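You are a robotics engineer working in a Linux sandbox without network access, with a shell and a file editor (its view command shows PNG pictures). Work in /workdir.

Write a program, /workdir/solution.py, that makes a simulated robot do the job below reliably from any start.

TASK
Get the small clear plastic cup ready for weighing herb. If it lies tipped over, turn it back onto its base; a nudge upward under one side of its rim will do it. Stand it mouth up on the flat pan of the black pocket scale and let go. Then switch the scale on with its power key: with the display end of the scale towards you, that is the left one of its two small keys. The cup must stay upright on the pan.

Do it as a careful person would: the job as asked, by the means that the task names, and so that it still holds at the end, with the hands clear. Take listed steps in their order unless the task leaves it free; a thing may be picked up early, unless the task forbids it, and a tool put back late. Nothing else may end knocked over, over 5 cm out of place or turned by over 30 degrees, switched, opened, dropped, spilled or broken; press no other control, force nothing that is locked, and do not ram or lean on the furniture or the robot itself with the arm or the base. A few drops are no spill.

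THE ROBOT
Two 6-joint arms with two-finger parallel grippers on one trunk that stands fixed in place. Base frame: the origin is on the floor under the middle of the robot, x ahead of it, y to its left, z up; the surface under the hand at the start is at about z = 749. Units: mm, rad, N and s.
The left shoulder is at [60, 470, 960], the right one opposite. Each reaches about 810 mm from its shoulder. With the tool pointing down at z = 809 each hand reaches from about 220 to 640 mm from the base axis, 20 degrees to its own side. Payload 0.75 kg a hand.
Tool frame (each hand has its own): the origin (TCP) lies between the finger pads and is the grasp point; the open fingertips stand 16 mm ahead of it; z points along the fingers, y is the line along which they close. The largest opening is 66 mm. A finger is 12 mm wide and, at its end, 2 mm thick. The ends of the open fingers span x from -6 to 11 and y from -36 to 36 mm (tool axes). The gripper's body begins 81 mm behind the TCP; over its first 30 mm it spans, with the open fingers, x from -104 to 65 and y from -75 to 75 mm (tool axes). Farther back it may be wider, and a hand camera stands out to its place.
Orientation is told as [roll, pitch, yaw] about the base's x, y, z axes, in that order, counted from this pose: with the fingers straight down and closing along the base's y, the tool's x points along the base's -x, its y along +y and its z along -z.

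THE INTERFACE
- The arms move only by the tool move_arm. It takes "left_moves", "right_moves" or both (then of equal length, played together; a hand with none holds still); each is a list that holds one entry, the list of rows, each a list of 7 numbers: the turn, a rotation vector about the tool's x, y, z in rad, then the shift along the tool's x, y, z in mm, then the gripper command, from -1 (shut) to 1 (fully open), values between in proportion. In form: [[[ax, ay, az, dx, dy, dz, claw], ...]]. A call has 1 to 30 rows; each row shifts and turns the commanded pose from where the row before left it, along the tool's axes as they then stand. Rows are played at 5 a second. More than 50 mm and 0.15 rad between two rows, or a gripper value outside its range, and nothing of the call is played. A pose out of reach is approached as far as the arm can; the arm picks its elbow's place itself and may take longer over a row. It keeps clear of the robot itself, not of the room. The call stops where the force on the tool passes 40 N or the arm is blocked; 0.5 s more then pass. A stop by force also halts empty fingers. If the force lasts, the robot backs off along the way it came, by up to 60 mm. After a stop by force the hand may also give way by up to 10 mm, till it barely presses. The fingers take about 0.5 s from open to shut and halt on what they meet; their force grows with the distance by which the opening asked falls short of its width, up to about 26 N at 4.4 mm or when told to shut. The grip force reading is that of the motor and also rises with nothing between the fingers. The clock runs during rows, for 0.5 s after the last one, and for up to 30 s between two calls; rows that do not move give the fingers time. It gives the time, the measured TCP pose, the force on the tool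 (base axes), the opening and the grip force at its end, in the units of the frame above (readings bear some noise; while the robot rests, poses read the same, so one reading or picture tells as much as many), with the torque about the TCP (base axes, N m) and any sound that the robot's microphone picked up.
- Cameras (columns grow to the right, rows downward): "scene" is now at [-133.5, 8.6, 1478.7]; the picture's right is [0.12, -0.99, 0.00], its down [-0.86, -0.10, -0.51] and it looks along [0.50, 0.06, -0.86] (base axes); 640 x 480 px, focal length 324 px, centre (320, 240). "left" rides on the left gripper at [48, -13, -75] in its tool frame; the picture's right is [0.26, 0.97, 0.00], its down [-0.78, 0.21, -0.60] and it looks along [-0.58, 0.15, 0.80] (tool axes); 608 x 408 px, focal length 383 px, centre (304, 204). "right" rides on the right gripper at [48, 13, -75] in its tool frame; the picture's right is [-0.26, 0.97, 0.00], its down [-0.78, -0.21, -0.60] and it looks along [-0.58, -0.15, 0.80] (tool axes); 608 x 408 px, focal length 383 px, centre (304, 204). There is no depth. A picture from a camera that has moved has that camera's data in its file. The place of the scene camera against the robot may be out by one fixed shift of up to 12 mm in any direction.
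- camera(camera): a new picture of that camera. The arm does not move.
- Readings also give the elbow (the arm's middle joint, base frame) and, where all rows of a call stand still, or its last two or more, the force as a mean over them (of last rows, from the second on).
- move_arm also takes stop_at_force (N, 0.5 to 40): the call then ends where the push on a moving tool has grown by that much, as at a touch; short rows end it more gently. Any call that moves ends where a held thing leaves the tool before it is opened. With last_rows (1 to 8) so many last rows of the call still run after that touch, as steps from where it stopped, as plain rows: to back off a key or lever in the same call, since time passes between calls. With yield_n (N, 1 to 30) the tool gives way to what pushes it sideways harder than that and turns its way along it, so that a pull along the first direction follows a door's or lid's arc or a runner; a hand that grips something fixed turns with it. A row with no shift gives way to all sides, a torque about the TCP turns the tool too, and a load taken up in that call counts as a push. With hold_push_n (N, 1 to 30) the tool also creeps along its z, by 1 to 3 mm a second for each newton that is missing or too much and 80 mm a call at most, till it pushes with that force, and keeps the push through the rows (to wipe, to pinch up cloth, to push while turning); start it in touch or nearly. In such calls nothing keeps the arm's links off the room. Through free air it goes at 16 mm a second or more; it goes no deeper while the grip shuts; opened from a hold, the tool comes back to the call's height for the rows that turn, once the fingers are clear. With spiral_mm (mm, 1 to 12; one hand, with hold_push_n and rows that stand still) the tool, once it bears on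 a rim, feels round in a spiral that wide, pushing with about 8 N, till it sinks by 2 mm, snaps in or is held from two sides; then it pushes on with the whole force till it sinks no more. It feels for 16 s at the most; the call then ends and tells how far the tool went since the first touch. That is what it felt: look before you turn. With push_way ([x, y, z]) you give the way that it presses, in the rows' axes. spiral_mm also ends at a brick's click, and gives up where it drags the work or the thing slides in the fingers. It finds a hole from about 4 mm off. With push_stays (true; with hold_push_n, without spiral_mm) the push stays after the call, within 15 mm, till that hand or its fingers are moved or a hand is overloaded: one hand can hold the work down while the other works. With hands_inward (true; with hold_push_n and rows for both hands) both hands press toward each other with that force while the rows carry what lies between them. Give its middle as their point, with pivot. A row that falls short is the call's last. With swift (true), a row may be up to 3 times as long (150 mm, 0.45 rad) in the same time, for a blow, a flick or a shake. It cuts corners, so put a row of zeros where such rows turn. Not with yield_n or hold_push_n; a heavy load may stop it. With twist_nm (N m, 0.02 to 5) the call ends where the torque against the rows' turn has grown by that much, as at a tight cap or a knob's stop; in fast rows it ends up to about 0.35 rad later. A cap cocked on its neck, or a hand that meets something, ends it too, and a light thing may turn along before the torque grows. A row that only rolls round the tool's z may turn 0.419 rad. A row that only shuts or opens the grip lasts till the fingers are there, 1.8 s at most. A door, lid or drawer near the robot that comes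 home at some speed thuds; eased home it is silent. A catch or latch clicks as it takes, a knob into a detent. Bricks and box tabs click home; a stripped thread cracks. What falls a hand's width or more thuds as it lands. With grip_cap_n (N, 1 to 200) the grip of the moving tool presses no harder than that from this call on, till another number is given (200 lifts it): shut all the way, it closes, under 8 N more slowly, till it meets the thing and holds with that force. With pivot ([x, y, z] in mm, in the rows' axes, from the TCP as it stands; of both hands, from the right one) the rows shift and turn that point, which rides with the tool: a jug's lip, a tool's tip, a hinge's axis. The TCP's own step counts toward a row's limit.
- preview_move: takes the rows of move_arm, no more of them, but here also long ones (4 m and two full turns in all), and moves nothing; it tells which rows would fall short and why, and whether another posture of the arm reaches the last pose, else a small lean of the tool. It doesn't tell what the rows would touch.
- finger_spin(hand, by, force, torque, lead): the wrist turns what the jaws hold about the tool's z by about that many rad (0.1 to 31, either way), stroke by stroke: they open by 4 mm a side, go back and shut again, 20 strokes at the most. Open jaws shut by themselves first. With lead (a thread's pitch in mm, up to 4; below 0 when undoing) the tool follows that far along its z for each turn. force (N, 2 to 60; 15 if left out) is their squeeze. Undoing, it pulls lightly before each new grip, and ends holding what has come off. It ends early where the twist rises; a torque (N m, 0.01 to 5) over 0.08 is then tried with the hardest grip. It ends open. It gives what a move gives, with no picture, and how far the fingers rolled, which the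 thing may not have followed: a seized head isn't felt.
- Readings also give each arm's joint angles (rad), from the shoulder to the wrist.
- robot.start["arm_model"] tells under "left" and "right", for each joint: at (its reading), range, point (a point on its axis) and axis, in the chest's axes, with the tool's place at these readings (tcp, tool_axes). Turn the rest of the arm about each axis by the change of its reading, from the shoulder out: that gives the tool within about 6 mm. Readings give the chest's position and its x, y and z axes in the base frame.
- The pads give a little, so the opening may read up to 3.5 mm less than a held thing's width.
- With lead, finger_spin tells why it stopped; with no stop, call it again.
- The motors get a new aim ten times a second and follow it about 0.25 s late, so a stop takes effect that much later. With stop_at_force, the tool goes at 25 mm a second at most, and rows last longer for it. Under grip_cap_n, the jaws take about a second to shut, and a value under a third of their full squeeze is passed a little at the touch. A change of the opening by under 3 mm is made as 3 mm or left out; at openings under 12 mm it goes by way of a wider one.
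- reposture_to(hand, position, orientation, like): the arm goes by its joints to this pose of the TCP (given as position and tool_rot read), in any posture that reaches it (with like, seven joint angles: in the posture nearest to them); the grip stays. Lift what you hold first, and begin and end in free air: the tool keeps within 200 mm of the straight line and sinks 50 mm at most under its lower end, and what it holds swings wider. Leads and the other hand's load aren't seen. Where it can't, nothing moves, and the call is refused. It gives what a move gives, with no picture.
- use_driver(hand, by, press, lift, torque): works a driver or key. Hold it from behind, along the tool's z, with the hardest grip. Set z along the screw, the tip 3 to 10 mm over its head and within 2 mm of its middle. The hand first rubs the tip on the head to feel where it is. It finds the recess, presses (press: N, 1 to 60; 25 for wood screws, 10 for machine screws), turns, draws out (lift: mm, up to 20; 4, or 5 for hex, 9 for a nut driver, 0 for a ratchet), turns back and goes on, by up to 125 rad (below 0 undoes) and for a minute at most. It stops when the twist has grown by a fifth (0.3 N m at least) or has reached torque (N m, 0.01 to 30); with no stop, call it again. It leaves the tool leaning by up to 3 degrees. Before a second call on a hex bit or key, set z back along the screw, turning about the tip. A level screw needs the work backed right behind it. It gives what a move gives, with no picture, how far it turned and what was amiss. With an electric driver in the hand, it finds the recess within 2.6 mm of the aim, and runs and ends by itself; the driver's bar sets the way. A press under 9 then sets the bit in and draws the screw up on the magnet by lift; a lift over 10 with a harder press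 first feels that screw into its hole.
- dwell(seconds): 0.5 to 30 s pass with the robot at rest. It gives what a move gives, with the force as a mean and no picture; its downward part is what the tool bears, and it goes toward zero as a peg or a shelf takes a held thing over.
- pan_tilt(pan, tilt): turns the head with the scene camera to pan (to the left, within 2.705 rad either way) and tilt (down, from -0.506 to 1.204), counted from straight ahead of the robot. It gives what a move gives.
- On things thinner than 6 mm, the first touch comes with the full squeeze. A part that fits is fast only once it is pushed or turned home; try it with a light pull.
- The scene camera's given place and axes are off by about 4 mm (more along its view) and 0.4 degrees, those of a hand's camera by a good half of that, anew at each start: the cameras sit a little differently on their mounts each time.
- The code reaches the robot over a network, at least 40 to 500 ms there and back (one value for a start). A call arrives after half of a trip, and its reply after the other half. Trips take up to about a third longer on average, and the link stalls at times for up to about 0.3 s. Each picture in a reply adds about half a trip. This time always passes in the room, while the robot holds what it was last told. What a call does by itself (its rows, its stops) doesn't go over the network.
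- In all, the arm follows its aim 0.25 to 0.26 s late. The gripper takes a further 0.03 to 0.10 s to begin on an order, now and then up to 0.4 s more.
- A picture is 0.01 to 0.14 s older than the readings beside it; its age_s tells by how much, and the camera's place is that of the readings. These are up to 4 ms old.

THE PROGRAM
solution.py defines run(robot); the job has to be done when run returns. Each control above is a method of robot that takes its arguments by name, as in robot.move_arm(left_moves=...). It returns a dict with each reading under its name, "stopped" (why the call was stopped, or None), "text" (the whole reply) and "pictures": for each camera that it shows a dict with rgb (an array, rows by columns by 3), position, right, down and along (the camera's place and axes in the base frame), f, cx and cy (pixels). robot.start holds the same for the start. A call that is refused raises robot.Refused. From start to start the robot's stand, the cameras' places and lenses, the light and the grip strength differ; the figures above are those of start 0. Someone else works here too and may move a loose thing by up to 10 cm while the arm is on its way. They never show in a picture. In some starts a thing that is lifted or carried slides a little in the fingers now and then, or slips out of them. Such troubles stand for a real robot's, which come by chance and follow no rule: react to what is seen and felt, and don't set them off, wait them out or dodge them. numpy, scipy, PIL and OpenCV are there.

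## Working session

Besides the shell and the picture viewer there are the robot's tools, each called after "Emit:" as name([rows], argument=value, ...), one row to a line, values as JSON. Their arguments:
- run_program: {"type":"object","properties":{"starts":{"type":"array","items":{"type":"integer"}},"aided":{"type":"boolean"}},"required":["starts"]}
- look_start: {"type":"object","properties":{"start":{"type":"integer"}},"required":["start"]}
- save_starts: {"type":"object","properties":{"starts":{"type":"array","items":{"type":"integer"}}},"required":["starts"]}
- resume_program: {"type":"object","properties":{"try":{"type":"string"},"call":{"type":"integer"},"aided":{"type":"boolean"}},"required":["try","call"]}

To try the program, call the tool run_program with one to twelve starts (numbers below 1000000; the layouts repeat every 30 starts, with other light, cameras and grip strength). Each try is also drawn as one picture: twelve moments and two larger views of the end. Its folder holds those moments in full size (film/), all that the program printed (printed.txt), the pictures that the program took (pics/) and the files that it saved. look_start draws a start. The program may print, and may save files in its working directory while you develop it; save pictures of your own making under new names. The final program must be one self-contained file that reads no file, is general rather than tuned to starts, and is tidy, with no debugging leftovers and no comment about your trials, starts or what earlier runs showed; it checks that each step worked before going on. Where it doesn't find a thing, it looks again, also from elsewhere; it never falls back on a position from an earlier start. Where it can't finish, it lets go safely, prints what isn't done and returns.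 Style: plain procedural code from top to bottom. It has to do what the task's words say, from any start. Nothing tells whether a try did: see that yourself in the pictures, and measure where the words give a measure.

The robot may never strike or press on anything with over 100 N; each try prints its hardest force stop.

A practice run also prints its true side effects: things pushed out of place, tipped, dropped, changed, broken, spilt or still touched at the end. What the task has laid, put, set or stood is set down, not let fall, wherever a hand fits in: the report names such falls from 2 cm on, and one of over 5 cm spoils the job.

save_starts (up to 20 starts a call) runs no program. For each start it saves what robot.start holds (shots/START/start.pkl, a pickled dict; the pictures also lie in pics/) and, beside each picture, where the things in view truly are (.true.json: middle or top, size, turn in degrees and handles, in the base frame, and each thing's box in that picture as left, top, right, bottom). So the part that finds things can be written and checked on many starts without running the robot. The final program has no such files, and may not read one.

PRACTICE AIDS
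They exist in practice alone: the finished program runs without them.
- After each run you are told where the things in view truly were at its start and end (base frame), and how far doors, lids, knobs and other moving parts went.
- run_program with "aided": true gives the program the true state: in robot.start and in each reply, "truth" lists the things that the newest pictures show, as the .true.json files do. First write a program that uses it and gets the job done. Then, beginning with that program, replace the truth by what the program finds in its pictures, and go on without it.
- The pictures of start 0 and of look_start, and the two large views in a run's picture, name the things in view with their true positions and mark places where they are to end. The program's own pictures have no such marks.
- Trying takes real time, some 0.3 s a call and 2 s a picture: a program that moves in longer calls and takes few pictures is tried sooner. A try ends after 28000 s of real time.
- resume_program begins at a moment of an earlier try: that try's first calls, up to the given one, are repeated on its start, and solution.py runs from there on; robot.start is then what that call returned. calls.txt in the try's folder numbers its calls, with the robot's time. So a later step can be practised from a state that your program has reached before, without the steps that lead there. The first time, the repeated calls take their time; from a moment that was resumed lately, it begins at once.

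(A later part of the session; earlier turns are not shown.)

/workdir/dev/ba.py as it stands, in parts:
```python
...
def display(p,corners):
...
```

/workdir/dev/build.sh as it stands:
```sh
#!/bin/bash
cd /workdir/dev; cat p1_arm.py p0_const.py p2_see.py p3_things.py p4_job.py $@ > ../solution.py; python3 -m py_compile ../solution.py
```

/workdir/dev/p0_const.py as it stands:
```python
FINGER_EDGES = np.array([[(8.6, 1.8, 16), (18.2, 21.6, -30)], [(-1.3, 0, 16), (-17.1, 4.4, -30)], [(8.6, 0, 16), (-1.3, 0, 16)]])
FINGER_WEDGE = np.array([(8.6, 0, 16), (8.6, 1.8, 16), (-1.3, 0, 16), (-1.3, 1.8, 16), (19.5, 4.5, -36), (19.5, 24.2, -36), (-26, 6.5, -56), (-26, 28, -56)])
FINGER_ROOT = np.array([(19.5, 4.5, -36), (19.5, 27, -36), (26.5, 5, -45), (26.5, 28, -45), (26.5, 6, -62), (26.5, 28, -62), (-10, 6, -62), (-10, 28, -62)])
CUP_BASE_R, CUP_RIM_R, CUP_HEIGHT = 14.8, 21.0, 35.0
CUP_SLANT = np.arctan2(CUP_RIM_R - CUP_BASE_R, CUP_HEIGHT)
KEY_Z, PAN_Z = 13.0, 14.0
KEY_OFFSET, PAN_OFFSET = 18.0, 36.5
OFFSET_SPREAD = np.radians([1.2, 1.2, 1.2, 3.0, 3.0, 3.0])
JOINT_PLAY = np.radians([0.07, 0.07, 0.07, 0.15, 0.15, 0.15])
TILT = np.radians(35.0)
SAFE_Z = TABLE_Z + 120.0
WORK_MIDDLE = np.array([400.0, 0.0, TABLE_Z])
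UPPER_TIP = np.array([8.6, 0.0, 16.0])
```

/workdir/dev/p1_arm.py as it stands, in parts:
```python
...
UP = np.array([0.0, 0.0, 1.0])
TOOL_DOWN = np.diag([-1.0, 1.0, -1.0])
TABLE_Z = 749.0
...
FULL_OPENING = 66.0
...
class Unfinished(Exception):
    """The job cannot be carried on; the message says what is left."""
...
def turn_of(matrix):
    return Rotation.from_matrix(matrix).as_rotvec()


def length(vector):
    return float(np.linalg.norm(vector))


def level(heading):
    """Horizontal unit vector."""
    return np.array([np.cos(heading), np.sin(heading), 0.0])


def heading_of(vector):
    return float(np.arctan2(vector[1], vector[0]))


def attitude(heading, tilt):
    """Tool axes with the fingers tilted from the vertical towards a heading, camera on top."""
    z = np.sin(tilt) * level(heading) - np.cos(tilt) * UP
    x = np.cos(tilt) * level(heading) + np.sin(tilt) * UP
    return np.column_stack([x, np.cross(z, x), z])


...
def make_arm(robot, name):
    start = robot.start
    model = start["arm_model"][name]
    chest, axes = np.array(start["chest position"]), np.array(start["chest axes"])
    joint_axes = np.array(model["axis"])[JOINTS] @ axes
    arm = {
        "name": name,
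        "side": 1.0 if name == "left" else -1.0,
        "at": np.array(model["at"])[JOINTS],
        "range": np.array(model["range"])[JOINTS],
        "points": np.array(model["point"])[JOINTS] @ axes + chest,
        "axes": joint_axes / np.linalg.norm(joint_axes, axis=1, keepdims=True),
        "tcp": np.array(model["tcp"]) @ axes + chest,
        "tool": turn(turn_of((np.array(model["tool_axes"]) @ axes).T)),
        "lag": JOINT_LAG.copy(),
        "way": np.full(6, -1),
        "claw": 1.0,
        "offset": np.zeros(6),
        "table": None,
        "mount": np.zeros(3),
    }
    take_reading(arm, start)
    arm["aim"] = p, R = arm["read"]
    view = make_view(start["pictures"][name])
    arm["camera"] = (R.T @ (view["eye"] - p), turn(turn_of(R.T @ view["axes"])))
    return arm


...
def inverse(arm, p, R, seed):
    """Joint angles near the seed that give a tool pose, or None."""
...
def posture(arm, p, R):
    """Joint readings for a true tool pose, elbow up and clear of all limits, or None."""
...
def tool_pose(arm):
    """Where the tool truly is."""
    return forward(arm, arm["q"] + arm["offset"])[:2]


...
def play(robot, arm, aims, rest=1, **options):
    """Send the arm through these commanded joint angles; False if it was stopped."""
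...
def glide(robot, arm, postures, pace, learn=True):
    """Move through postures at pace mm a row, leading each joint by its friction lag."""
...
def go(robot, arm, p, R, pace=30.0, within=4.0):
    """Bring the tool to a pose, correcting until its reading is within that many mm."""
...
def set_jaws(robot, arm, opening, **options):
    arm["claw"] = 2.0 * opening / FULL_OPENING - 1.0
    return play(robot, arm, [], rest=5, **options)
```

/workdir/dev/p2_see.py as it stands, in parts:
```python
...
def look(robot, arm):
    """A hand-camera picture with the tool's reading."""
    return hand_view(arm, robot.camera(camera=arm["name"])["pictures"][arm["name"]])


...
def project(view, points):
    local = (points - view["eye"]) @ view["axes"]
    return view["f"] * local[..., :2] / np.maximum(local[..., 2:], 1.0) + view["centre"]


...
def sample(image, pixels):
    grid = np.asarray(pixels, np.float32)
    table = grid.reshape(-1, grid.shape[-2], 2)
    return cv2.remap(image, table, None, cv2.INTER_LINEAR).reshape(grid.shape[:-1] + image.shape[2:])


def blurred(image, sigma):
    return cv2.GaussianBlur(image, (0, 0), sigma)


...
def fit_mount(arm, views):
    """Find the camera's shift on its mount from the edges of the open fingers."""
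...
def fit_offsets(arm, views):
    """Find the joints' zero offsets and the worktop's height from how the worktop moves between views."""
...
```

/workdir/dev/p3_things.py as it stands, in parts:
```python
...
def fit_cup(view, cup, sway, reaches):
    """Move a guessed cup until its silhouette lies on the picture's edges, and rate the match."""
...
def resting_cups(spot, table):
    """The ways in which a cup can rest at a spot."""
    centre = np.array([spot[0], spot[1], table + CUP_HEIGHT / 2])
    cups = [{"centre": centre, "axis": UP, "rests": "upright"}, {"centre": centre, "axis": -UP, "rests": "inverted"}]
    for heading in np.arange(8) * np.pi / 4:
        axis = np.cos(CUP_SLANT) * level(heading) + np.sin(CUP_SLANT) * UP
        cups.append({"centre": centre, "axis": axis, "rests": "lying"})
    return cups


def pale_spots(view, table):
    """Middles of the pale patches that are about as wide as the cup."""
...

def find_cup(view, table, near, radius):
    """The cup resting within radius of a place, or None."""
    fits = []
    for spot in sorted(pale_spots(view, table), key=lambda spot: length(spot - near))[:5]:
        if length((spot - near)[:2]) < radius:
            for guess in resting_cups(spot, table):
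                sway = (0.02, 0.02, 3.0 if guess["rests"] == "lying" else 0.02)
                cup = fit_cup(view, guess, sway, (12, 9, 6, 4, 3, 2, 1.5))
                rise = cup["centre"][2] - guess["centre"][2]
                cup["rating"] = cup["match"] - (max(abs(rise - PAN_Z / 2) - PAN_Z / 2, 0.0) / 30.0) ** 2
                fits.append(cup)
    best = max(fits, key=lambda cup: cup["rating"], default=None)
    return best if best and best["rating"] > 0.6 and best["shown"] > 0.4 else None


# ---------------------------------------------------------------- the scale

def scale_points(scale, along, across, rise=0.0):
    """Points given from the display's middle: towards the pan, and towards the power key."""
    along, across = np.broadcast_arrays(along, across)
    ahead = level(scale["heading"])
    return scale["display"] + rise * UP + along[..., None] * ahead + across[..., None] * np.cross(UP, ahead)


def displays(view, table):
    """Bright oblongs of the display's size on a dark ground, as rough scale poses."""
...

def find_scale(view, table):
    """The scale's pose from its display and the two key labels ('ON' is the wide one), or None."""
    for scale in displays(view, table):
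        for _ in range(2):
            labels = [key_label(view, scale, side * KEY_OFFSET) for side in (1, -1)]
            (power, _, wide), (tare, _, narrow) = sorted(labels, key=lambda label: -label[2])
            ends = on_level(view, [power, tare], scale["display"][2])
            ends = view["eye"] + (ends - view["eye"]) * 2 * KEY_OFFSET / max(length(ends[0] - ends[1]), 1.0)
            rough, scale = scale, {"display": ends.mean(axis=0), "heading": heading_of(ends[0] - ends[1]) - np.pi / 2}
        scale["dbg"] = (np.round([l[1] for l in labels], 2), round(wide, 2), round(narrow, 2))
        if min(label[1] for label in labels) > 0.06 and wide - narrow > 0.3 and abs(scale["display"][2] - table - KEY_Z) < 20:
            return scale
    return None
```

View /tmp/m.png

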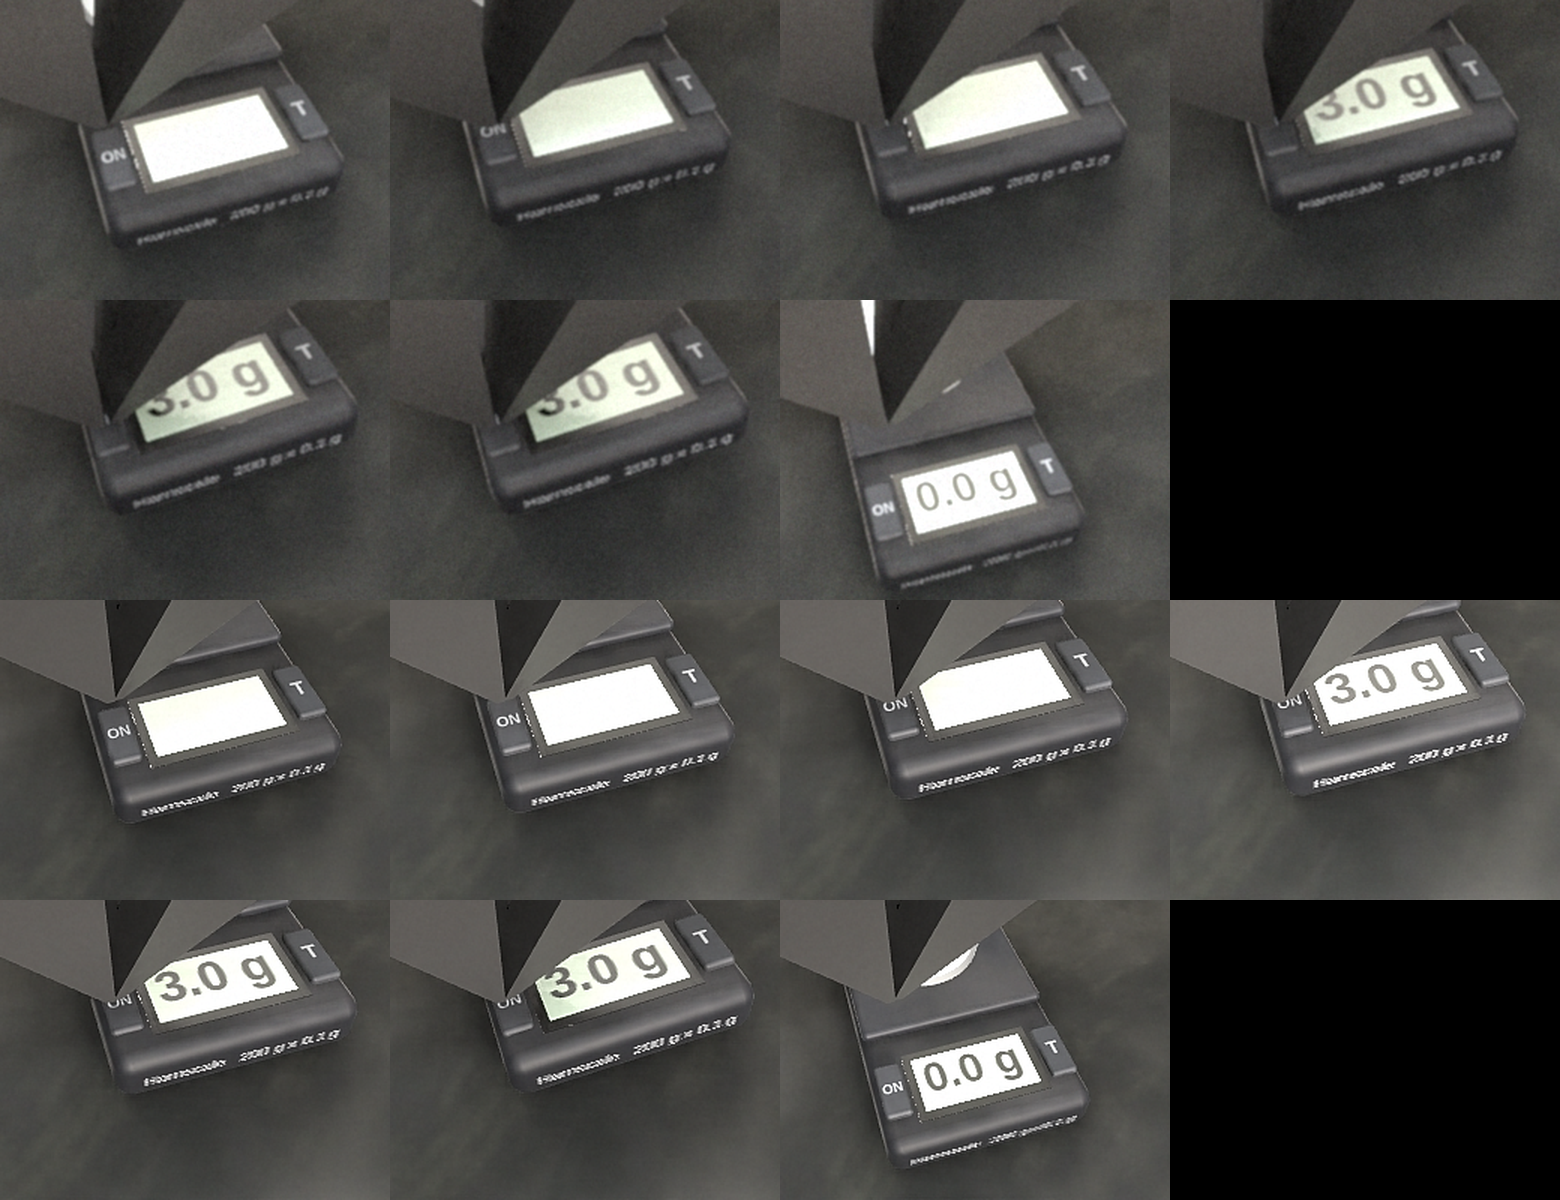

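```bash
cd /workdir; cat > dev/p4_job.py <<'E'


def digits_shown(view, scale):
    """Whether dark digits stand on the display."""
    along, across = np.meshgrid(np.arange(-4.0, 4.1, 0.2), np.arange(-10.5, 10.6, 0.2), indexing="ij")
    patch = blurred(sample(view["grey"], project(view, scale_points(scale, along, across))), 1.0)
    ink = cv2.morphologyEx(patch, cv2.MORPH_BLACKHAT, np.ones((15, 15), np.uint8))
    return float(np.mean(ink > 0.08 * np.median(patch)))


def stands_on_pan(cup, scale):
    foot = cup["centre"] - cup["axis"] * CUP_HEIGHT / 2 - pan_of(scale)
    return cup["axis"][2] > 0.98 and length(foot[:2]) < 5.0 and abs(foot[2]) < 8.0


def pan_of(scale):
    return scale_points(scale, PAN_OFFSET, 0.0, PAN_Z - KEY_Z)


# ---------------------------------------------------------------- getting about

def raised(p):
    return np.array([p[0], p[1], max(p[2], SAFE_Z)])


def reaches(arm, places, R):
    """Whether the tool can come down to these places and pass through them without a wrist flip."""
    postures = []
    for p in [*places, raised(places[0])]:
        postures.append(posture(arm, p, R))
        if postures[-1] is None or np.abs(postures[-1] - postures[0]).max() > 1.6:
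            return False
    return True


def travel(robot, arm, p, R, within=6.0):
    """Go to a pose, by way of the safe height unless it is close by."""
    here, axes = tool_pose(arm)
    if length((p - here)[:2]) > 30.0 or length(turn_of(axes.T @ R)) > 0.2:
        above = inverse(arm, raised(here), axes, arm["q"] + arm["offset"])
        stops = [None if above is None else above - arm["offset"], posture(arm, raised(p), R)]
        if not glide(robot, arm, [q for q in stops if q is not None], 40.0):
            return False
    return go(robot, arm, p, R, within=within)


def park(robot, arm):
    if not arm["parked"]:
        arm["parked"] = travel(robot, arm, PARKING * [1.0, arm["side"], 1.0], TOOL_DOWN, 30.0)


def calibrate(robot, arm):
    """Learn the camera's mount and the joints' offsets from views of the worktop."""
    views = []
    set_jaws(robot, arm, FULL_OPENING)
    for x, y, height, heading, tilt in CALIBRATION_POSES:
        R = attitude(-arm["side"] * np.radians(heading), np.radians(tilt))
        travel(robot, arm, WORK_MIDDLE + [x, -arm["side"] * y, height], R, 30.0)
        views.append(look(robot, arm))
        if len(views) >= 4:
            fit_mount(arm, views)
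            if fit_offsets(arm, views):
                return
    raise Unfinished(f"the {arm['name']} arm could not be calibrated")


def take_over(robot, arms, arm):
    """Make this the working arm, with the other one out of the way."""
    arms.sort(key=lambda other: other is not arm)
    park(robot, arms[1])
    arm["parked"] = False
    if arm["table"] is None:
        calibrate(robot, arm)


def choose(robot, arms, attitudes, route, purpose):
    """An arm and attitude that reach all of route(R); early attitudes and the working arm come first."""
    options = [(rank + 10 * idle, idle, R) for idle, arm in enumerate(arms) for rank, R in enumerate(attitudes(arm))]
    for _, idle, R in sorted(options, key=lambda option: option[:2]):
        arm = arms[idle]
        if reaches(arm, route(R), R):
            take_over(robot, arms, arm)
            return arm, R
    raise Unfinished(f"neither arm reaches far enough to {purpose}")


def overhand(arm, tilt=TILT):
    """Attitudes with the hand reaching across the worktop."""
    return [attitude(-arm["side"] * np.radians(heading), tilt) for heading in (85, 78, 92, 71, 100, 64, 110, 125, 30, 15, 0)]


def seek(robot, arms, find, near, name):
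    """Look for a thing from above where it should be, then from places all round."""
    for x, y, height in SEARCH_POSES:
        spot = np.array([near[0] + x, near[1] + y, TABLE_Z + height])
        for arm in list(arms):
            poses = ((spot - 40.0 * level(heading_of(R[:, 2])), R) for R in overhand(arm))
            pose = next((pose for pose in poses if reaches(arm, [pose[0]], pose[1])), None)
            if pose:
                take_over(robot, arms, arm)
                set_jaws(robot, arm, FULL_OPENING)
                travel(robot, arm, *pose, 15.0)
                thing = find(look(robot, arm), arm["table"], near)
                if thing:
                    return thing
                break
    raise Unfinished(f"the {name} was not found")


# ---------------------------------------------------------------- the steps

def nudge_route(cup, R):
    """Tool places: above the cup, before its mouth, up under its rim, over its base's edge, and away."""
    mouth = level(heading_of(cup["axis"]))
    top = cup["centre"] + cup["axis"] * CUP_HEIGHT / 2 + CUP_RIM_R * np.cross(cup["axis"], np.cross(UP, mouth))
    steps = ((12, 38), (12, -21), (-2, -21), (-13, -11), (-26, -4), (-42, 0), (-42, 50))
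    return [top + out * mouth + up * UP - R @ TIP_CORNER for out, up in steps]


def right_cup(robot, arms, cup):
    """Tip the lying cup onto its base with a fingertip; returns where to look for it next."""
    push = heading_of(-cup["axis"])
    attitudes = [attitude(push + np.radians(skew), TILT) for skew in sorted(range(-63, 64, 7), key=abs)]
    arm, R = choose(robot, arms, lambda arm: attitudes, lambda R: nudge_route(cup, R), "right the cup")
    set_jaws(robot, arm, 0.0)
    if not travel(robot, arm, nudge_route(cup, R)[0], R):
        return cup["centre"]
    seen = find_cup(look(robot, arm), arm["table"], cup["centre"])
    if not seen or length(seen["centre"] - cup["centre"]) > 12.0 or seen["axis"] @ cup["axis"] < 0.97:
        return (seen or cup)["centre"]
    route = nudge_route(seen, R)
    if reaches(arm, route, R) and go(robot, arm, route[1], R, 15.0, 2.0):
        glide(robot, arm, [posture(arm, p, R) for p in route[2:-1]], 6.0, learn=False)
    rise(robot, arm, 50.0)
    return seen["centre"] + 2 * CUP_BASE_R * level(push)


def rise(robot, arm, height):
    here, R = tool_pose(arm)
    above = inverse(arm, here + height * UP, R, arm["q"] + arm["offset"])
    return above is not None and glide(robot, arm, [above - arm["offset"]], 15.0)


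def holding_place(foot, R):
    """Where the tool is when it holds, by the rim, a cup that stands on this spot."""
    return foot + CUP_HEIGHT * UP - R @ RIM_IN_HAND


def holds_cup(arm):
    return 2 * CUP_BASE_R < arm["width"] < 2 * CUP_RIM_R + 4.0


def held_foot(view):
    """The way from the TCP to the middle of the held cup's base, or None."""
    guess = {"centre": view["p"] + view["R"] @ RIM_IN_HAND - UP * CUP_HEIGHT / 2, "axis": UP}
    cup = fit_cup(view, guess, (0.02, 0.02, 0.02), (10, 7, 5, 3, 2, 1.5))
    return cup["centre"] - UP * CUP_HEIGHT / 2 - view["p"] if cup["match"] > 0.4 else None


def pick_up(robot, arm, cup, R):
    """Grip the standing cup across its rim and lift it a little; returns where it stood, or None."""
    set_jaws(robot, arm, GRIP_OPENING)
    if not travel(robot, arm, holding_place(foot_of(cup), R) + 35.0 * UP, R, 4.0):
        return None
    seen = find_cup(look(robot, arm), arm["table"], cup["centre"])
    if not seen or length(seen["centre"] - cup["centre"]) > 15.0 or seen["axis"][2] < UPRIGHT:
        return None
    grip = holding_place(foot_of(seen), R)
    if not (go(robot, arm, grip + 16.0 * UP, R, 15.0, 2.5) and go(robot, arm, grip, R, 10.0, 2.0)):
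        return None
    set_jaws(robot, arm, 0.0, grip_cap_n=5.0)
    return foot_of(seen) if holds_cup(arm) else None


def foot_of(cup):
    return cup["centre"] + (cup["axis"] - 2 * UP) * CUP_HEIGHT / 2


def carry(robot, arm, p, R, within=6.0):
    """Move the held cup level at carrying height to above a tool place."""
    lifted = holding_place(np.array([0.0, 0.0, arm["table"] + CARRY_HEIGHT]), R)[2]
    here = tool_pose(arm)[0]
    if here[2] < lifted - 6.0 and not go(robot, arm, np.array([*here[:2], lifted]), R, 10.0):
        return False
    return holds_cup(arm) and go(robot, arm, np.array([*p[:2], lifted]), R, 20.0, within) and holds_cup(arm)


def set_down(robot, arm, spot, R):
    """Stand the held cup on a spot, aiming with its place in the fingers."""
    if not carry(robot, arm, holding_place(spot, R), R):
        return
    foot = held_foot(look(robot, arm))
    p = holding_place(spot, R) if foot is None else spot - foot
    if go(robot, arm, p + 8.0 * UP, R, 10.0, 1.5) and reaches(arm, [p - 4.0 * UP], R):
        glide(robot, arm, [posture(arm, p - 4.0 * UP, R)], 4.0, learn=False)


def scale_viewpoint(arm, scale, R):
    """The tool place from which the camera sees the display past the held cup and the fingers."""
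    p = holding_place(np.array([0.0, 0.0, arm["table"] + CARRY_HEIGHT]), R)
    eye, ray = p + R @ arm["camera"][0], R @ arm["camera"][1] @ [0.45 * arm["side"], -0.3, 1.0]
    return p + scale["display"] - eye - ray * (scale["display"][2] - eye[2]) / ray[2]


def move_cup(robot, arms, cup, scale):
    """Put the standing cup on the pan; returns where to look for it next."""
    def route(R):
        return [holding_place(foot, R) + lift * UP for foot in (foot_of(cup), pan_of(scale)) for lift in (-4.0, 35.0)]

    arm, R = choose(robot, arms, overhand, route, "put the cup on the pan")
    spot = pick_up(robot, arm, cup, R)
    if spot is not None:
        viewpoint = scale_viewpoint(arm, scale, R)
        if not reaches(arm, [viewpoint], R):
            spot = pan_of(scale)
        elif carry(robot, arm, viewpoint, R, 8.0):
            seen = find_scale(look(robot, arm), arm["table"], scale["display"])
            if seen and reaches(arm, [holding_place(pan_of(seen), R)], R):
                spot = pan_of(seen)
        if holds_cup(arm):
            set_down(robot, arm, spot, R)
        spot = tool_pose(arm)[0]
    set_jaws(robot, arm, GRIP_OPENING)
    rise(robot, arm, 60.0)
    return cup["centre"] if spot is None else spot


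def key_place(scale, R, height):
    """Where the tool is with its fingertip at a height over the power key."""
    return scale_points(scale, -1.5, KEY_OFFSET, height) - R @ TIP_CORNER


def switch_on(robot, arms, scale):
    """Press the power key, leaning away from the cup, until digits show; False if they do not."""
    attitudes = [attitude(scale["heading"] + np.pi + np.radians(skew), KEY_LEAN) for skew in (0, -15, -30, 15, -45)]
    arm, R = choose(robot, arms, lambda arm: attitudes, lambda R: [key_place(scale, R, z) for z in (28.0, -14.0)],
                    "press the power key")
    set_jaws(robot, arm, 0.0)
    travel(robot, arm, key_place(scale, R, 70.0), R)
    for depth in (7.0, 10.0, 13.0, None):
        if not go(robot, arm, key_place(scale, R, 28.0), R, 15.0, 3.0):
            break
        view = look(robot, arm)
        seen = find_scale(view, arm["table"], scale["display"])
        if not seen or length(seen["display"] - scale["display"]) > 10.0:
            break
        scale = seen
        if digits_shown(view, scale) > 0.04:
            rise(robot, arm, 50.0)
            return True
        if depth is None or not reaches(arm, [key_place(scale, R, -depth)], R):
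            break
        if go(robot, arm, key_place(scale, R, 8.0), R, 10.0, 1.5):
            glide(robot, arm, [posture(arm, key_place(scale, R, -depth), R)], 4.0, learn=False)
    rise(robot, arm, 50.0)
    return False


def do_job(robot, arms):
    """Look at how things stand and take the next step that is due, until none is."""
    cup_place = scale_place = WORK_MIDDLE
    switched_on = False
    for _ in range(14):
        cup = seek(robot, arms, find_cup, cup_place, "cup")
        cup_place = cup["centre"]
        if cup["axis"][2] < UPRIGHT:
            cup_place = right_cup(robot, arms, cup)
            continue
        scale = seek(robot, arms, find_scale, scale_place, "scale")
        scale_place = scale_points(scale, PAN_OFFSET / 2, 0.0)
        if not stands_on_pan(cup, scale):
            cup_place = move_cup(robot, arms, cup, scale)
        elif not switched_on:
            switched_on = switch_on(robot, arms, scale)
        else:
            return
    raise Unfinished("the steps kept failing")


def run(robot):
    arms = [make_arm(robot, name) for name in ("right", "left")]
    try:
        do_job(robot, arms)
    except (Unfinished, robot.Refused) as trouble:
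        print("Not done:", trouble)
    park(robot, arms[0])
E
python3 - <<'E'
s=open('dev/p0_const.py').read()
s=s.replace('UPPER_TIP','TIP_CORNER')
s+='''PARKING = np.array([300.0, 310.0, 1020.0])
KEY_LEAN = np.radians(-18.0)
RIM_IN_HAND = np.array([2.0, 0.0, 0.0])
GRIP_OPENING = 58.0
CARRY_HEIGHT = 25.0
UPRIGHT = 0.8
CALIBRATION_POSES = ((-20, 10, 170, 85, 35), (20, -45, 130, 100, 25), (-60, -40, 120, 75, 30), (10, 40, 125, 78, 37),
                     (-90, -20, 150, 95, 30), (-40, -90, 140, 110, 35))
SEARCH_POSES = ((0, 0, 120), (0, -50, 190), (0, 80, 190), (0, -160, 190), (-120, 0, 190), (120, 0, 190), (0, 190, 190),
                (-100, -130, 190), (-100, 130, 190), (100, -130, 190), (100, 130, 190), (0, -290, 190), (0, 300, 190), (0, 0, 150))
'''
open('dev/p0_const.py','w').write(s)
s=open('dev/p1_arm.py').read()
s=s.replace('''        "table": None,
''','''        "table": None,
        "parked": False,
''')
s=s.replace('''    arm["claw"] = 2.0 * opening / FULL_OPENING - 1.0
    return play(robot, arm, [], rest=5, **options)''','''    claw = 2.0 * opening / FULL_OPENING - 1.0
    if claw != arm["claw"]:
        arm["claw"] = claw
        play(robot, arm, [], rest=5, **options)''')
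open('dev/p1_arm.py','w').write(s)
s=open('dev/p3_things.py').read()
s=s.replace('''    cups = [{"centre": centre, "axis": UP, "rests": "upright"}, {"centre": centre, "axis": -UP, "rests": "inverted"}]
    for heading in np.arange(8) * np.pi / 4:
        axis = np.cos(CUP_SLANT) * level(heading) + np.sin(CUP_SLANT) * UP
        cups.append({"centre": centre, "axis": axis, "rests": "lying"})
    return cups
''','''    lying = [np.cos(CUP_SLANT) * level(heading) + np.sin(CUP_SLANT) * UP for heading in np.arange(8) * np.pi / 4]
    return [{"centre": centre, "axis": axis} for axis in [UP, *lying]]
''')
a=s.index('def find_cup'); b=s.index('# ---------------------------------------------------------------- the scale')
s=s[:a]+'''def find_cup(view, table, near):
    """The cup's pose, trying the pale patches nearest to a place, or None."""
    fits = []
    for spot in sorted(pale_spots(view, table), key=lambda spot: length(spot - near))[:6]:
        for guess in resting_cups(spot, table):
            sway = (0.02, 0.02, 3.0 if guess["axis"][2] < UPRIGHT else 0.02)
            cup = fit_cup(view, guess, sway, (12, 9, 6, 4, 3, 2, 1.5))
            lift = cup["centre"][2] - guess["centre"][2]
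            cup["rating"] = cup["match"] - (max(abs(lift - PAN_Z / 2) - PAN_Z / 2, 0.0) / 30.0) ** 2
            fits.append(cup)
    best = max(fits, key=lambda cup: cup["rating"], default=None)
    return best if best and best["rating"] > 0.65 and best["shown"] > 0.5 else None


'''+s[b:]
s=s.replace('def find_scale(view, table):','def find_scale(view, table, near):').replace('for scale in displays(view, table):','for scale in sorted(displays(view, table), key=lambda scale: length(scale["display"] - near)):')
s=s.replace('''        scale["dbg"] = (np.round([l[1] for l in labels], 2), round(wide, 2), round(narrow, 2))
''','').replace('rough, scale = scale, {','scale = {')
open('dev/p3_things.py','w').write(s.rstrip('\n')+'\n')
E
cat > dev/dbg.py <<'E'


import pickle
np.set_printoptions(suppress=True, precision=1, linewidth=200)
LOGF = open('log.txt', 'w')
TRUTH = {}
VIEWS = []
CALLS = [0]
def say(*a):
    print(f'[{CALLS[0]}]', *a, file=LOGF, flush=True)
def _t(name):
    t = TRUTH.get(name)
    return t and (t.get('centre'), t.get('tilt'), t.get('yaw'))
def _spy(robot):
    cam, mv = robot.camera, robot.move_arm
    def camera(**kw):
        r = cam(**kw); CALLS[0] += 1
        for t in r.get('truth', []):
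            old = TRUTH.get(t['name'])
            if t['name'] in ('pocket scale', 'kitchen timer') and old and length(np.subtract(old['centre'], t['centre'])) > 3:
                say('MOVED', t['name'], old['centre'], t['centre'], t['yaw'])
            TRUTH[t['name']] = t
        return r
    def move_arm(**kw):
        r = mv(**kw); CALLS[0] += 1
        if r['stopped'] or 'short by' in r['text']: say('STOP', r['stopped'], r['text'][:300].replace('\n', ' | '))
        return r
    robot.camera, robot.move_arm = camera, move_arm
def _wrap(name, tell):
    f = globals()[name]
    def g(*a, **k):
        r = f(*a, **k); tell(r, *a); return r
    globals()[name] = g
def _look(v, robot, arm):
    VIEWS.append((CALLS[0], {k: x for k, x in arm.items()}, {k: (x.astype(np.uint8) if k == 'rgb' else x) for k, x in v.items() if k not in ('grey', 'smooth', 'free')}, dict(TRUTH)))
_wrap('look', _look)
_wrap('find_cup', lambda c, *a: say('  cup', c and (c['centre'], round(np.degrees(heading_of(c['axis']))), round(float(c['axis'][2]), 2), round(float(c['rating']), 2), round(c['shown'], 2)), 'true', _t('weighing cup')))
_wrap('find_scale', lambda s, *a: say('  scale', s and (s['display'], round(float(np.degrees(s['heading'])), 1)), 'true', _t('pocket scale')))
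_wrap('held_foot', lambda f, v: say('  held', None if f is None else v['R'].T @ (f + CUP_HEIGHT * UP), v['width'], _t('weighing cup')))
_wrap('digits_shown', lambda f, *a: say('  digits', f))
_wrap('calibrate', lambda r, robot, arm: say('calibrated', arm['name'], np.degrees(arm['offset']), round(arm['table'], 1), arm['mount']))
_wrap('choose', lambda r, *a: say('choose', a[-1], r[0]['name'], round(np.degrees(heading_of(r[1][:, 0])))))
_wrap('go', lambda r, robot, arm, p, *a: r or say('  GO FAILED', p, tool_pose(arm)[0] - p))
_wrap('pick_up', lambda r, robot, arm, *a: say('picked', r, arm['width']))
_wrap('stands_on_pan', lambda r, c, s: say('on pan', r, c['centre'] - UP * 17.5 - pan_of(s)))
_run = run
def run(robot):
    _spy(robot)
    try:
        _run(robot)
    finally:
        pickle.dump(VIEWS, open('views.pkl', 'wb'))
E
dev/build.sh dbg.py
```

```text
(no output)
```

Emit:
run_program(starts=[2,3,4,5,6,7], aided=true)

```text
start 2: the program ran to its end; ended at 105 s after 76 calls; force stops 0; side effects: none; picture: runs/008_start2/film.png
truly, at the start (base frame, mm): weighing cup middle [363.0, 14.0, 767.0], turned -158.0 degrees; scale pan top [392.0, -100.0, 763.0], turned -90.0 degrees; dial middle [350.0, 110.0, 797.0], turned to -0.0 degrees (shut 0.0, open 355.0); kitchen timer middle [350.0, 110.0, 766.0], turned -90.0 degrees; pocket scale middle [380.0, -100.0, 756.0], turned -90.0 degrees; tea bag middle [510.0, 245.0, 753.0]; spare plastic liner sheet middle [565.0, 71.0, 749.0], its own corners [[455.0, 156.0, 749.0], [455.0, -14.0, 749.0], [675.0, -14.0, 750.0], [675.0, 156.0, 749.0]], 100% lying open; tea bag middle [600.0, 235.0, 753.0]; wooden pestle middle [613.0, -323.0, 766.0], turned 16.0 degrees; sealed sachet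 middle [713.0, -163.0, 797.0], turned -94.0 degrees; sealed sachet middle [713.0, -155.0, 797.0], turned -94.0 degrees; sealed sachet middle [714.0, -181.0, 797.0], turned -94.0 degrees; sealed sachet middle [713.0, -151.0, 796.0], turned -94.0 degrees; sealed sachet middle [714.0, -159.0, 796.0], turned -94.0 degrees; sealed sachet middle [715.0, -185.0, 796.0], turned -94.0 degrees; sealed sachet middle [715.0, -146.0, 797.0], turned -94.0 degrees
truly, at the end (base frame, mm): weighing cup middle [394.0, -100.0, 781.0], turned -115.0 degrees; scale pan top [393.0, -100.0, 763.0], turned -90.0 degrees; dial middle [350.0, 110.0, 797.0], turned to -0.0 degrees (shut 0.0, open 355.0); kitchen timer middle [350.0, 110.0, 766.0], turned -90.0 degrees; tea bag middle [510.0, 245.0, 753.0]; pocket scale middle [380.0, -100.0, 756.0], turned -90.0 degrees; sponge middle [515.0, 455.0, 765.0]; wooden pestle middle [613.0, -323.0, 766.0], turned 16.0 degrees; tea bag middle [600.0, 235.0, 753.0]; wooden mortar middle [596.0, -524.0, 805.0], turned -90.0 degrees; spare plastic liner sheet middle [565.0, 71.0, 749.0], its own corners [[455.0, 156.0, 749.0], [455.0, -14.0, 749.0], [675.0, -14.0, 750.0], [675.0, 156.0, 749.0]], 100% lying open
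truly, parts that move: dial turns from 0 (shut) to 355 (open) degrees: -0 at the start, -0 to -0 on the way, -0 at the end; scale power key slides from 0 (shut) to 1 (open) mm: -0 at the start, -0 to 1 on the way, -0 at the end; scale tare key slides from 0 (shut) to 1 (open) mm: -0 at the start, -0 to -0 on the way, -0 at the end

start 3: the program ran to its end; ended at 113 s after 72 calls; force stops 0; side effects: none; picture: runs/008_start3/film.png
truly, at the start (base frame, mm): weighing cup middle [413.0, 14.0, 767.0], turned -158.0 degrees; scale pan top [442.0, -100.0, 763.0], turned -90.0 degrees; scale power key middle [406.0, -82.0, 761.0], slid to -0.0 (shut 0.0, open 1.0); dial middle [400.0, 110.0, 797.0], turned to -0.0 degrees (shut 0.0, open 355.0); scale tare key middle [406.0, -118.0, 761.0], slid to -0.0 (shut 0.0, open 1.0); kitchen timer middle [400.0, 110.0, 766.0], turned -90.0 degrees; pocket scale middle [430.0, -100.0, 756.0], turned -90.0 degrees; tea bag middle [560.0, 245.0, 753.0]; spare plastic liner sheet middle [615.0, 71.0, 749.0], its own corners [[505.0, 156.0, 749.0], [505.0, -14.0, 749.0], [725.0, -14.0, 750.0], [725.0, 156.0, 749.0]], 100% lying open; wooden pestle middle [663.0, -323.0, 766.0], turned 16.0 degrees; tea bag middle [650.0, 235.0, 753.0]
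truly, at the end (base frame, mm): weighing cup middle [445.0, -96.0, 781.0], turned -109.0 degrees; scale pan top [443.0, -100.0, 763.0], turned -90.0 degrees; scale power key middle [406.0, -82.0, 761.0], slid to -0.0 (shut 0.0, open 1.0); dial middle [400.0, 110.0, 797.0], turned to -0.0 degrees (shut 0.0, open 355.0); kitchen timer middle [400.0, 110.0, 766.0], turned -90.0 degrees; scale tare key middle [406.0, -118.0, 761.0], slid to -0.0 (shut 0.0, open 1.0); pocket scale middle [430.0, -100.0, 756.0], turned -90.0 degrees; tea bag middle [560.0, 245.0, 753.0]; sponge middle [565.0, 455.0, 765.0]; tea bag middle [650.0, 235.0, 753.0]
truly, parts that move: scale power key slides from 0 (shut) to 1 (open) mm: -0 at the start, -0 to 1 on the way, -0 at the end; dial turns from 0 (shut) to 355 (open) degrees: -0 at the start, -0 to -0 on the way, -0 at the end; scale tare key slides from 0 (shut) to 1 (open) mm: -0 at the start, -0 to -0 on the way, -0 at the end

start 4: the program ran to its end; ended at 109 s after 72 calls; force stops 0; side effects: none; picture: runs/008_start4/film.png
truly, at the start (base frame, mm): weighing cup middle [363.0, 64.0, 767.0], turned -158.0 degrees; scale pan top [392.0, -50.0, 763.0], turned -90.0 degrees; scale power key middle [356.0, -32.0, 761.0], slid to -0.0 (shut 0.0, open 1.0); dial middle [350.0, 160.0, 797.0], turned to -0.0 degrees (shut 0.0, open 355.0); kitchen timer middle [350.0, 160.0, 766.0], turned -90.0 degrees; scale tare key middle [356.0, -68.0, 761.0], slid to -0.0 (shut 0.0, open 1.0); pocket scale middle [380.0, -50.0, 756.0], turned -90.0 degrees; spare plastic liner sheet middle [565.0, 121.0, 749.0], its own corners [[455.0, 206.0, 749.0], [455.0, 36.0, 749.0], [675.0, 36.0, 750.0], [675.0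, 206.0, 749.0]], 100% lying open; tea bag middle [510.0, 295.0, 753.0]; wooden pestle middle [613.0, -273.0, 766.0], turned 16.0 degrees; tea bag middle [600.0, 285.0, 753.0]; sealed sachet middle [713.0, -113.0, 797.0], turned -94.0 degrees; sealed sachet middle [713.0, -105.0, 797.0], turned -94.0 degrees; sealed sachet middle [713.0, -101.0, 796.0], turned -94.0 degrees; sealed sachet middle [714.0, -109.0, 796.0], turned -94.0 degrees; sealed sachet middle [714.0, -131.0, 797.0], turned -94.0 degrees
truly, at the end (base frame, mm): weighing cup middle [395.0, -47.0, 781.0], turned -111.0 degrees; scale pan top [393.0, -50.0, 763.0], turned -90.0 degrees; dial middle [350.0, 160.0, 797.0], turned to -0.0 degrees (shut 0.0, open 355.0); kitchen timer middle [350.0, 160.0, 766.0], turned -90.0 degrees; tea bag middle [510.0, 295.0, 753.0]; pocket scale middle [380.0, -51.0, 756.0], turned -90.0 degrees; sponge middle [515.0, 505.0, 765.0]; tea bag middle [600.0, 285.0, 753.0]; wooden pestle middle [613.0, -273.0, 766.0], turned 16.0 degrees; wooden mortar middle [596.0, -474.0, 805.0], turned -90.0 degrees; spare plastic liner sheet middle [565.0, 121.0, 749.0], its own corners [[455.0, 206.0, 749.0], [455.0, 36.0, 749.0], [675.0, 36.0, 750.0], [675.0, 206.0, 749.0]], 100% lying open
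truly, parts that move: scale power key slides from 0 (shut) to 1 (open) mm: -0 at the start, -0 to 1 on the way, -0 at the end; dial turns from 0 (shut) to 355 (open) degrees: -0 at the start, -0 to -0 on the way, -0 at the end; scale tare key slides from 0 (shut) to 1 (open) mm: -0 at the start, -0 to -0 on the way, -0 at the end

start 5: the program ran to its end; ended at 148 s after 94 calls; force stops 0; side effects: none; picture: runs/008_start5/film.png
truly, at the start (base frame, mm): weighing cup middle [463.0, 64.0, 767.0], turned -158.0 degrees; scale pan top [492.0, -50.0, 763.0], turned -90.0 degrees; dial middle [450.0, 160.0, 797.0], turned to -0.0 degrees (shut 0.0, open 355.0); kitchen timer middle [450.0, 160.0, 766.0], turned -90.0 degrees; pocket scale middle [480.0, -50.0, 756.0], turned -90.0 degrees; tea bag middle [610.0, 295.0, 753.0]; spare plastic liner sheet middle [665.0, 121.0, 749.0], its own corners [[555.0, 206.0, 749.0], [555.0, 36.0, 749.0], [775.0, 36.0, 750.0], [775.0, 206.0, 749.0]], 100% lying open; tea bag middle [700.0, 285.0, 753.0]; sponge middle [615.0, 505.0, 765.0]
truly, at the end (base frame, mm): weighing cup middle [493.0, -47.0, 781.0], turned -115.0 degrees; scale pan top [493.0, -50.0, 763.0], turned -90.0 degrees; dial middle [450.0, 160.0, 797.0], turned to -0.0 degrees (shut 0.0, open 355.0); kitchen timer middle [450.0, 160.0, 766.0], turned -90.0 degrees; tea bag middle [610.0, 295.0, 753.0]; pocket scale middle [480.0, -50.0, 756.0], turned -90.0 degrees; sponge middle [615.0, 505.0, 765.0]
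truly, parts that move: dial turns from 0 (shut) to 355 (open) degrees: -0 at the start, -0 to -0 on the way, -0 at the end; scale power key slides from 0 (shut) to 1 (open) mm: -0 at the start, -0 to 1 on the way, -0 at the end; scale tare key slides from 0 (shut) to 1 (open) mm: -0 at the start, -0 to -0 on the way, -0 at the end

start 6: the program ran to its end; ended at 98 s after 74 calls; force stops 0; side effects: none; picture: runs/008_start6/film.png
truly, at the start (base frame, mm): weighing cup middle [363.0, 14.0, 767.0], turned -158.0 degrees; scale pan top [392.0, -100.0, 763.0], turned -90.0 degrees; dial middle [350.0, 110.0, 797.0], turned to -0.0 degrees (shut 0.0, open 355.0); kitchen timer middle [350.0, 110.0, 766.0], turned -90.0 degrees; pocket scale middle [380.0, -100.0, 756.0], turned -90.0 degrees; wooden pestle middle [613.0, -323.0, 766.0], turned 16.0 degrees; tea bag middle [510.0, 245.0, 753.0]; spare plastic liner sheet middle [565.0, 71.0, 749.0], its own corners [[455.0, 156.0, 749.0], [455.0, -14.0, 749.0], [675.0, -14.0, 750.0], [675.0, 156.0, 749.0]], 100% lying open; sealed sachet middle [714.0, -181.0, 797.0], turned -94.0 degrees; sealed sachet middle [713.0, -163.0, 797.0], turned -94.0 degrees; sealed sachet middle [715.0, -185.0, 796.0], turned -94.0 degrees; sealed sachet middle [716.0, -177.0, 796.0], turned -94.0 degrees; sealed sachet middle [713.0, -155.0, 797.0], turned -94.0 degrees; sealed sachet middle [716.0, -173.0, 797.0], turned -94.0 degrees; sealed sachet middle [714.0, -159.0, 796.0], turned -94.0 degrees; sealed sachet middle [716.0, -168.0, 797.0], turned -94.0 degrees
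truly, at the end (base frame, mm): weighing cup middle [395.0, -98.0, 781.0], turned -115.0 degrees; scale pan top [393.0, -100.0, 763.0], turned -90.0 degrees; scale power key middle [356.0, -82.0, 761.0], slid to -0.0 (shut 0.0, open 1.0); dial middle [350.0, 110.0, 797.0], turned to -0.0 degrees (shut 0.0, open 355.0); kitchen timer middle [350.0, 110.0, 766.0], turned -90.0 degrees; scale tare key middle [356.0, -118.0, 761.0], slid to -0.0 (shut 0.0, open 1.0); tea bag middle [510.0, 245.0, 753.0]; pocket scale middle [380.0, -100.0, 756.0], turned -90.0 degrees; sponge middle [515.0, 455.0, 765.0]; tea bag middle [600.0, 235.0, 753.0]; wooden pestle middle [613.0, -323.0, 766.0], turned 16.0 degrees; wooden mortar middle [596.0, -524.0, 805.0], turned -90.0 degrees; spare plastic liner sheet middle [565.0, 71.0, 749.0], its own corners [[455.0, 156.0, 749.0], [455.0, -14.0, 749.0], [675.0, -14.0, 750.0], [675.0, 156.0, 749.0]], 100% lying open
truly, parts that move: dial turns from 0 (shut) to 355 (open) degrees: -0 at the start, -0 to -0 on the way, -0 at the end; scale power key slides from 0 (shut) to 1 (open) mm: -0 at the start, -0 to 1 on the way, -0 at the end; scale tare key slides from 0 (shut) to 1 (open) mm: -0 at the start, -0 to -0 on the way, -0 at the end

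start 7: the program ran to its end; ended at 120 s after 75 calls; force stops 0; side effects: none; picture: runs/008_start7/film.png
truly, at the start (base frame, mm): weighing cup middle [413.0, 14.0, 767.0], turned -158.0 degrees; scale pan top [442.0, -100.0, 763.0], turned -90.0 degrees; scale power key middle [406.0, -82.0, 761.0], slid to -0.0 (shut 0.0, open 1.0); dial middle [400.0, 110.0, 797.0], turned to -0.0 degrees (shut 0.0, open 355.0); kitchen timer middle [400.0, 110.0, 766.0], turned -90.0 degrees; scale tare key middle [406.0, -118.0, 761.0], slid to -0.0 (shut 0.0, open 1.0); pocket scale middle [430.0, -100.0, 756.0], turned -90.0 degrees; tea bag middle [560.0, 245.0, 753.0]; spare plastic liner sheet middle [615.0, 71.0, 749.0], its own corners [[505.0, 156.0, 749.0], [505.0, -14.0, 749.0], [725.0, -14.0, 750.0], [725.0, 156.0, 749.0]], 100% lying open; tea bag middle [650.0, 235.0, 753.0]; sponge middle [565.0, 455.0, 765.0]; wooden pestle middle [663.0, -323.0, 766.0], turned 16.0 degrees; open filter bag middle [750.0, 295.0, 784.0]; filling beaker middle [750.0, 295.0, 772.0], turned -90.0 degrees; sealed sachet middle [763.0, -163.0, 797.0], turned -94.0 degrees; sealed sachet middle [764.0, -181.0, 797.0], turned -94.0 degrees
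truly, at the end (base frame, mm): weighing cup middle [443.0, -96.0, 781.0], turned -115.0 degrees; scale pan top [443.0, -100.0, 763.0], turned -90.0 degrees; scale power key middle [406.0, -82.0, 761.0], slid to -0.0 (shut 0.0, open 1.0); dial middle [400.0, 110.0, 797.0], turned to -0.0 degrees (shut 0.0, open 355.0); scale tare key middle [406.0, -118.0, 761.0], slid to -0.0 (shut 0.0, open 1.0); kitchen timer middle [400.0, 110.0, 766.0], turned -90.0 degrees; pocket scale middle [430.0, -100.0, 756.0], turned -90.0 degrees; tea bag middle [560.0, 245.0, 753.0]; sponge middle [565.0, 455.0, 765.0]; wooden pestle middle [663.0, -323.0, 766.0], turned 16.0 degrees; tea bag middle [650.0, 235.0, 753.0]
truly, parts that move: scale power key slides from 0 (shut) to 1 (open) mm: -0 at the start, -0 to 1 on the way, -0 at the end; dial turns from 0 (shut) to 355 (open) degrees: -0 at the start, -0 to -0 on the way, -0 at the end; scale tare key slides from 0 (shut) to 1 (open) mm: -0 at the start, -0 to -0 on the way, -0 at the end
```

```bash
cd /workdir; for s in 3 5; do echo == $s; sed 's/np.float64//g; s/array//g' runs/008_start$s/log.txt; done; grep -hE "STOP|MOVED|FAILED|None" runs/008_start*/log.txt | cut -c1-250; grep -hE "on pan True|digits" runs/008_start*/log.txt | tr '\n' ' '
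```

```text
== 3
[14] calibrated right [-0.   0.3 -0.5  2.5 -2.3  0.7] 749.1 [-1.9 -0.7  2.9]
[17]   cup (([417.6,  22.7, 766.8]), -82, 0.18, 1.0, 0.81) true ([413.0, 14.0, 767.0], 80, -158.0)
[17] choose right the cup right 98
[21]   cup (([417. ,  21.5, 768. ]), -82, 0.17, 0.96, 0.68) true ([413.0, 14.0, 767.0], 80, -158.0)
[28]   cup (([411.1,  56.6, 766.5]), -20, 1.0, 0.95, 1.0) true ([407.0, 49.0, 766.0], 0, -115.0)
[31]   scale (([412. , -92.7, 762.1]), 1.2) true ([430.0, -100.0, 756.0], 0, -90.0)
[31] on pan False [-37.4 148.6 -14.1]
[31] choose put the cup on the pan right 85
[35]   cup (([411.2,  56.8, 765.6]), -52, 1.0, 0.99, 1.0) true ([407.0, 49.0, 766.0], 0, -115.0)
[38] picked [411.2  56.8 748.1] 37.6
[41]   scale (([412.2, -92.4, 762.4]), 1.1) true ([430.0, -100.0, 756.0], 0, -90.0)
[43]   held [-4.  -0.2 -1.5] 37.6 ([441.0, -103.0, 791.0], 1, -109.0)
[51]   cup (([450.4, -88.5, 781.4]), 40, 1.0, 1.0, 1.0) true ([444.0, -96.0, 781.0], 0, -109.0)
[53]   scale (([412.3, -92.4, 762.4]), 1.1) true ([430.0, -100.0, 756.0], 0, -90.0)
[53] on pan True [1.6 3.1 0.6]
[53] choose press the power key right -179
[58]   scale (([411.4, -93.8, 761. ]), 1.3) true ([430.0, -100.0, 756.0], 0, -90.0)
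[58]   digits 0.0
[63]   scale (([411.4, -93.2, 761.1]), 1.1) true ([430.0, -100.0, 756.0], 0, -90.0)
[63]   digits 0.4443166129774505
[68]   cup (([450.6, -89. , 781.3]), 49, 1.0, 0.99, 1.0) true ([445.0, -96.0, 781.0], 0, -109.0)
[70]   scale (([412.7, -92.2, 762.7]), 1.1) true ([430.0, -100.0, 756.0], 0, -90.0)
[70] on pan True [1.4 2.5 0.1]
== 5
[14] calibrated right [-0.   0.1 -0.4 -1.5  0.8  0.7] 751.7 [ 1.8 -0.7 -1.6]
[17]   cup None true ([463.0, 64.0, 767.0], 80, -158.0)
[20]   cup None true ([463.0, 64.0, 767.0], 80, -158.0)
[23]   cup None true ([463.0, 64.0, 767.0], 80, -158.0)
[26]   cup None true ([463.0, 64.0, 767.0], 80, -158.0)
[29]   cup None true ([463.0, 64.0, 767.0], 80, -158.0)
[32]   cup (([465.6,  61.9, 768. ]), -83, 0.18, 0.99, 1.0) true ([463.0, 64.0, 767.0], 80, -158.0)
[32] choose right the cup right 90
[36]   cup (([466. ,  60.6, 768.3]), -82, 0.17, 1.0, 0.72) true ([463.0, 64.0, 767.0], 80, -158.0)
[42]   cup (([459.8,  94.6, 769.4]), -14, 1.0, 0.94, 1.0) true ([456.0, 99.0, 766.0], 0, -115.0)
[45]   scale None true ([480.0, -50.0, 756.0], 0, -90.0)
[48]   scale None true ([480.0, -50.0, 756.0], 0, -90.0)
[51]   scale (([458.9, -54.1, 765.1]), 0.3) true ([480.0, -50.0, 756.0], 0, -90.0)
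[51] on pan False [-35.6 148.6 -14.2]
[51] choose put the cup on the pan right 78
[55]   cup (([460. ,  95. , 768.3]), -134, 1.0, 0.96, 1.0) true ([456.0, 99.0, 766.0], 0, -115.0)
[60] picked [460.   95.  750.8] 38.3
[64]   scale (([459. , -53.4, 764.8]), 0.2) true ([480.0, -50.0, 756.0], 0, -90.0)
[66]   held [-0.4 -0.1  1. ] 38.3 ([490.0, -50.0, 792.0], 0, -115.0)
[74]   cup (([495.7, -50.7, 783.9]), 36, 1.0, 1.0, 1.0) true ([493.0, -47.0, 781.0], 0, -115.0)
[76]   scale (([458.8, -53.4, 764.2]), 0.1) true ([480.0, -50.0, 756.0], 0, -90.0)
[76] on pan True [0.4 2.6 1.2]
[76] choose press the power key right -180
[81]   scale (([459.2, -55.5, 763.9]), 0.1) true ([480.0, -50.0, 756.0], 0, -90.0)
[81]   digits 0.0
[85]   scale (([458.9, -55. , 764.5]), -0.0) true ([480.0, -50.0, 756.0], 0, -90.0)
[85]   digits 0.441555453290382
[90]   cup (([495.8, -50.9, 784. ]), 58, 1.0, 1.0, 1.0) true ([493.0, -47.0, 781.0], 0, -115.0)
[92]   scale (([458.8, -53.5, 764.6]), 0.0) true ([480.0, -50.0, 756.0], 0, -90.0)
[92] on pan True [0.5 2.5 0.9]
[17]   cup None true ([463.0, 64.0, 767.0], 80, -158.0)
[20]   cup None true ([463.0, 64.0, 767.0], 80, -158.0)
[23]   cup None true ([463.0, 64.0, 767.0], 80, -158.0)
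[26]   cup None true ([463.0, 64.0, 767.0], 80, -158.0)
[29]   cup None true ([463.0, 64.0, 767.0], 80, -158.0)
[45]   scale None true ([480.0, -50.0, 756.0], 0, -90.0)
[48]   scale None true ([480.0, -50.0, 756.0], 0, -90.0)
[58] on pan True [ 1.3 -0.2  1.1] [63]   digits 0.0 [67]   digits 0.4302807179015186 [74] on pan True [ 1.2 -1.1  1.2] [53] on pan True [1.6 3.1 0.6] [58]   digits 0.0 [63]   digits 0.4443166129774505 [70] on pan True [1.4 2.5 0.1] [54] on pan True [ 1.6  3.1 -0.4] [59]   digits 0.0 [63]   digits 0.441785549930971 [70] on pan True [2.  1.9 0.3] [76] on pan True [0.4 2.6 1.2] [81]   digits 0.0 [85]   digits 0.441555453290382 [92] on pan True [0.5 2.5 0.9] [55] on pan True [1.5 1.2 0.5] [60]   digits 0.0 [65]   digits 0.4486884491486424 [72] on pan True [1.7 0.7 0.3] [55] on pan True [0.5 3.7 0.1] [60]   digits 0.0 [66]   digits 0.43465255407271053 [73] on pan True [ 0.4  3.3 -0.2] 
```

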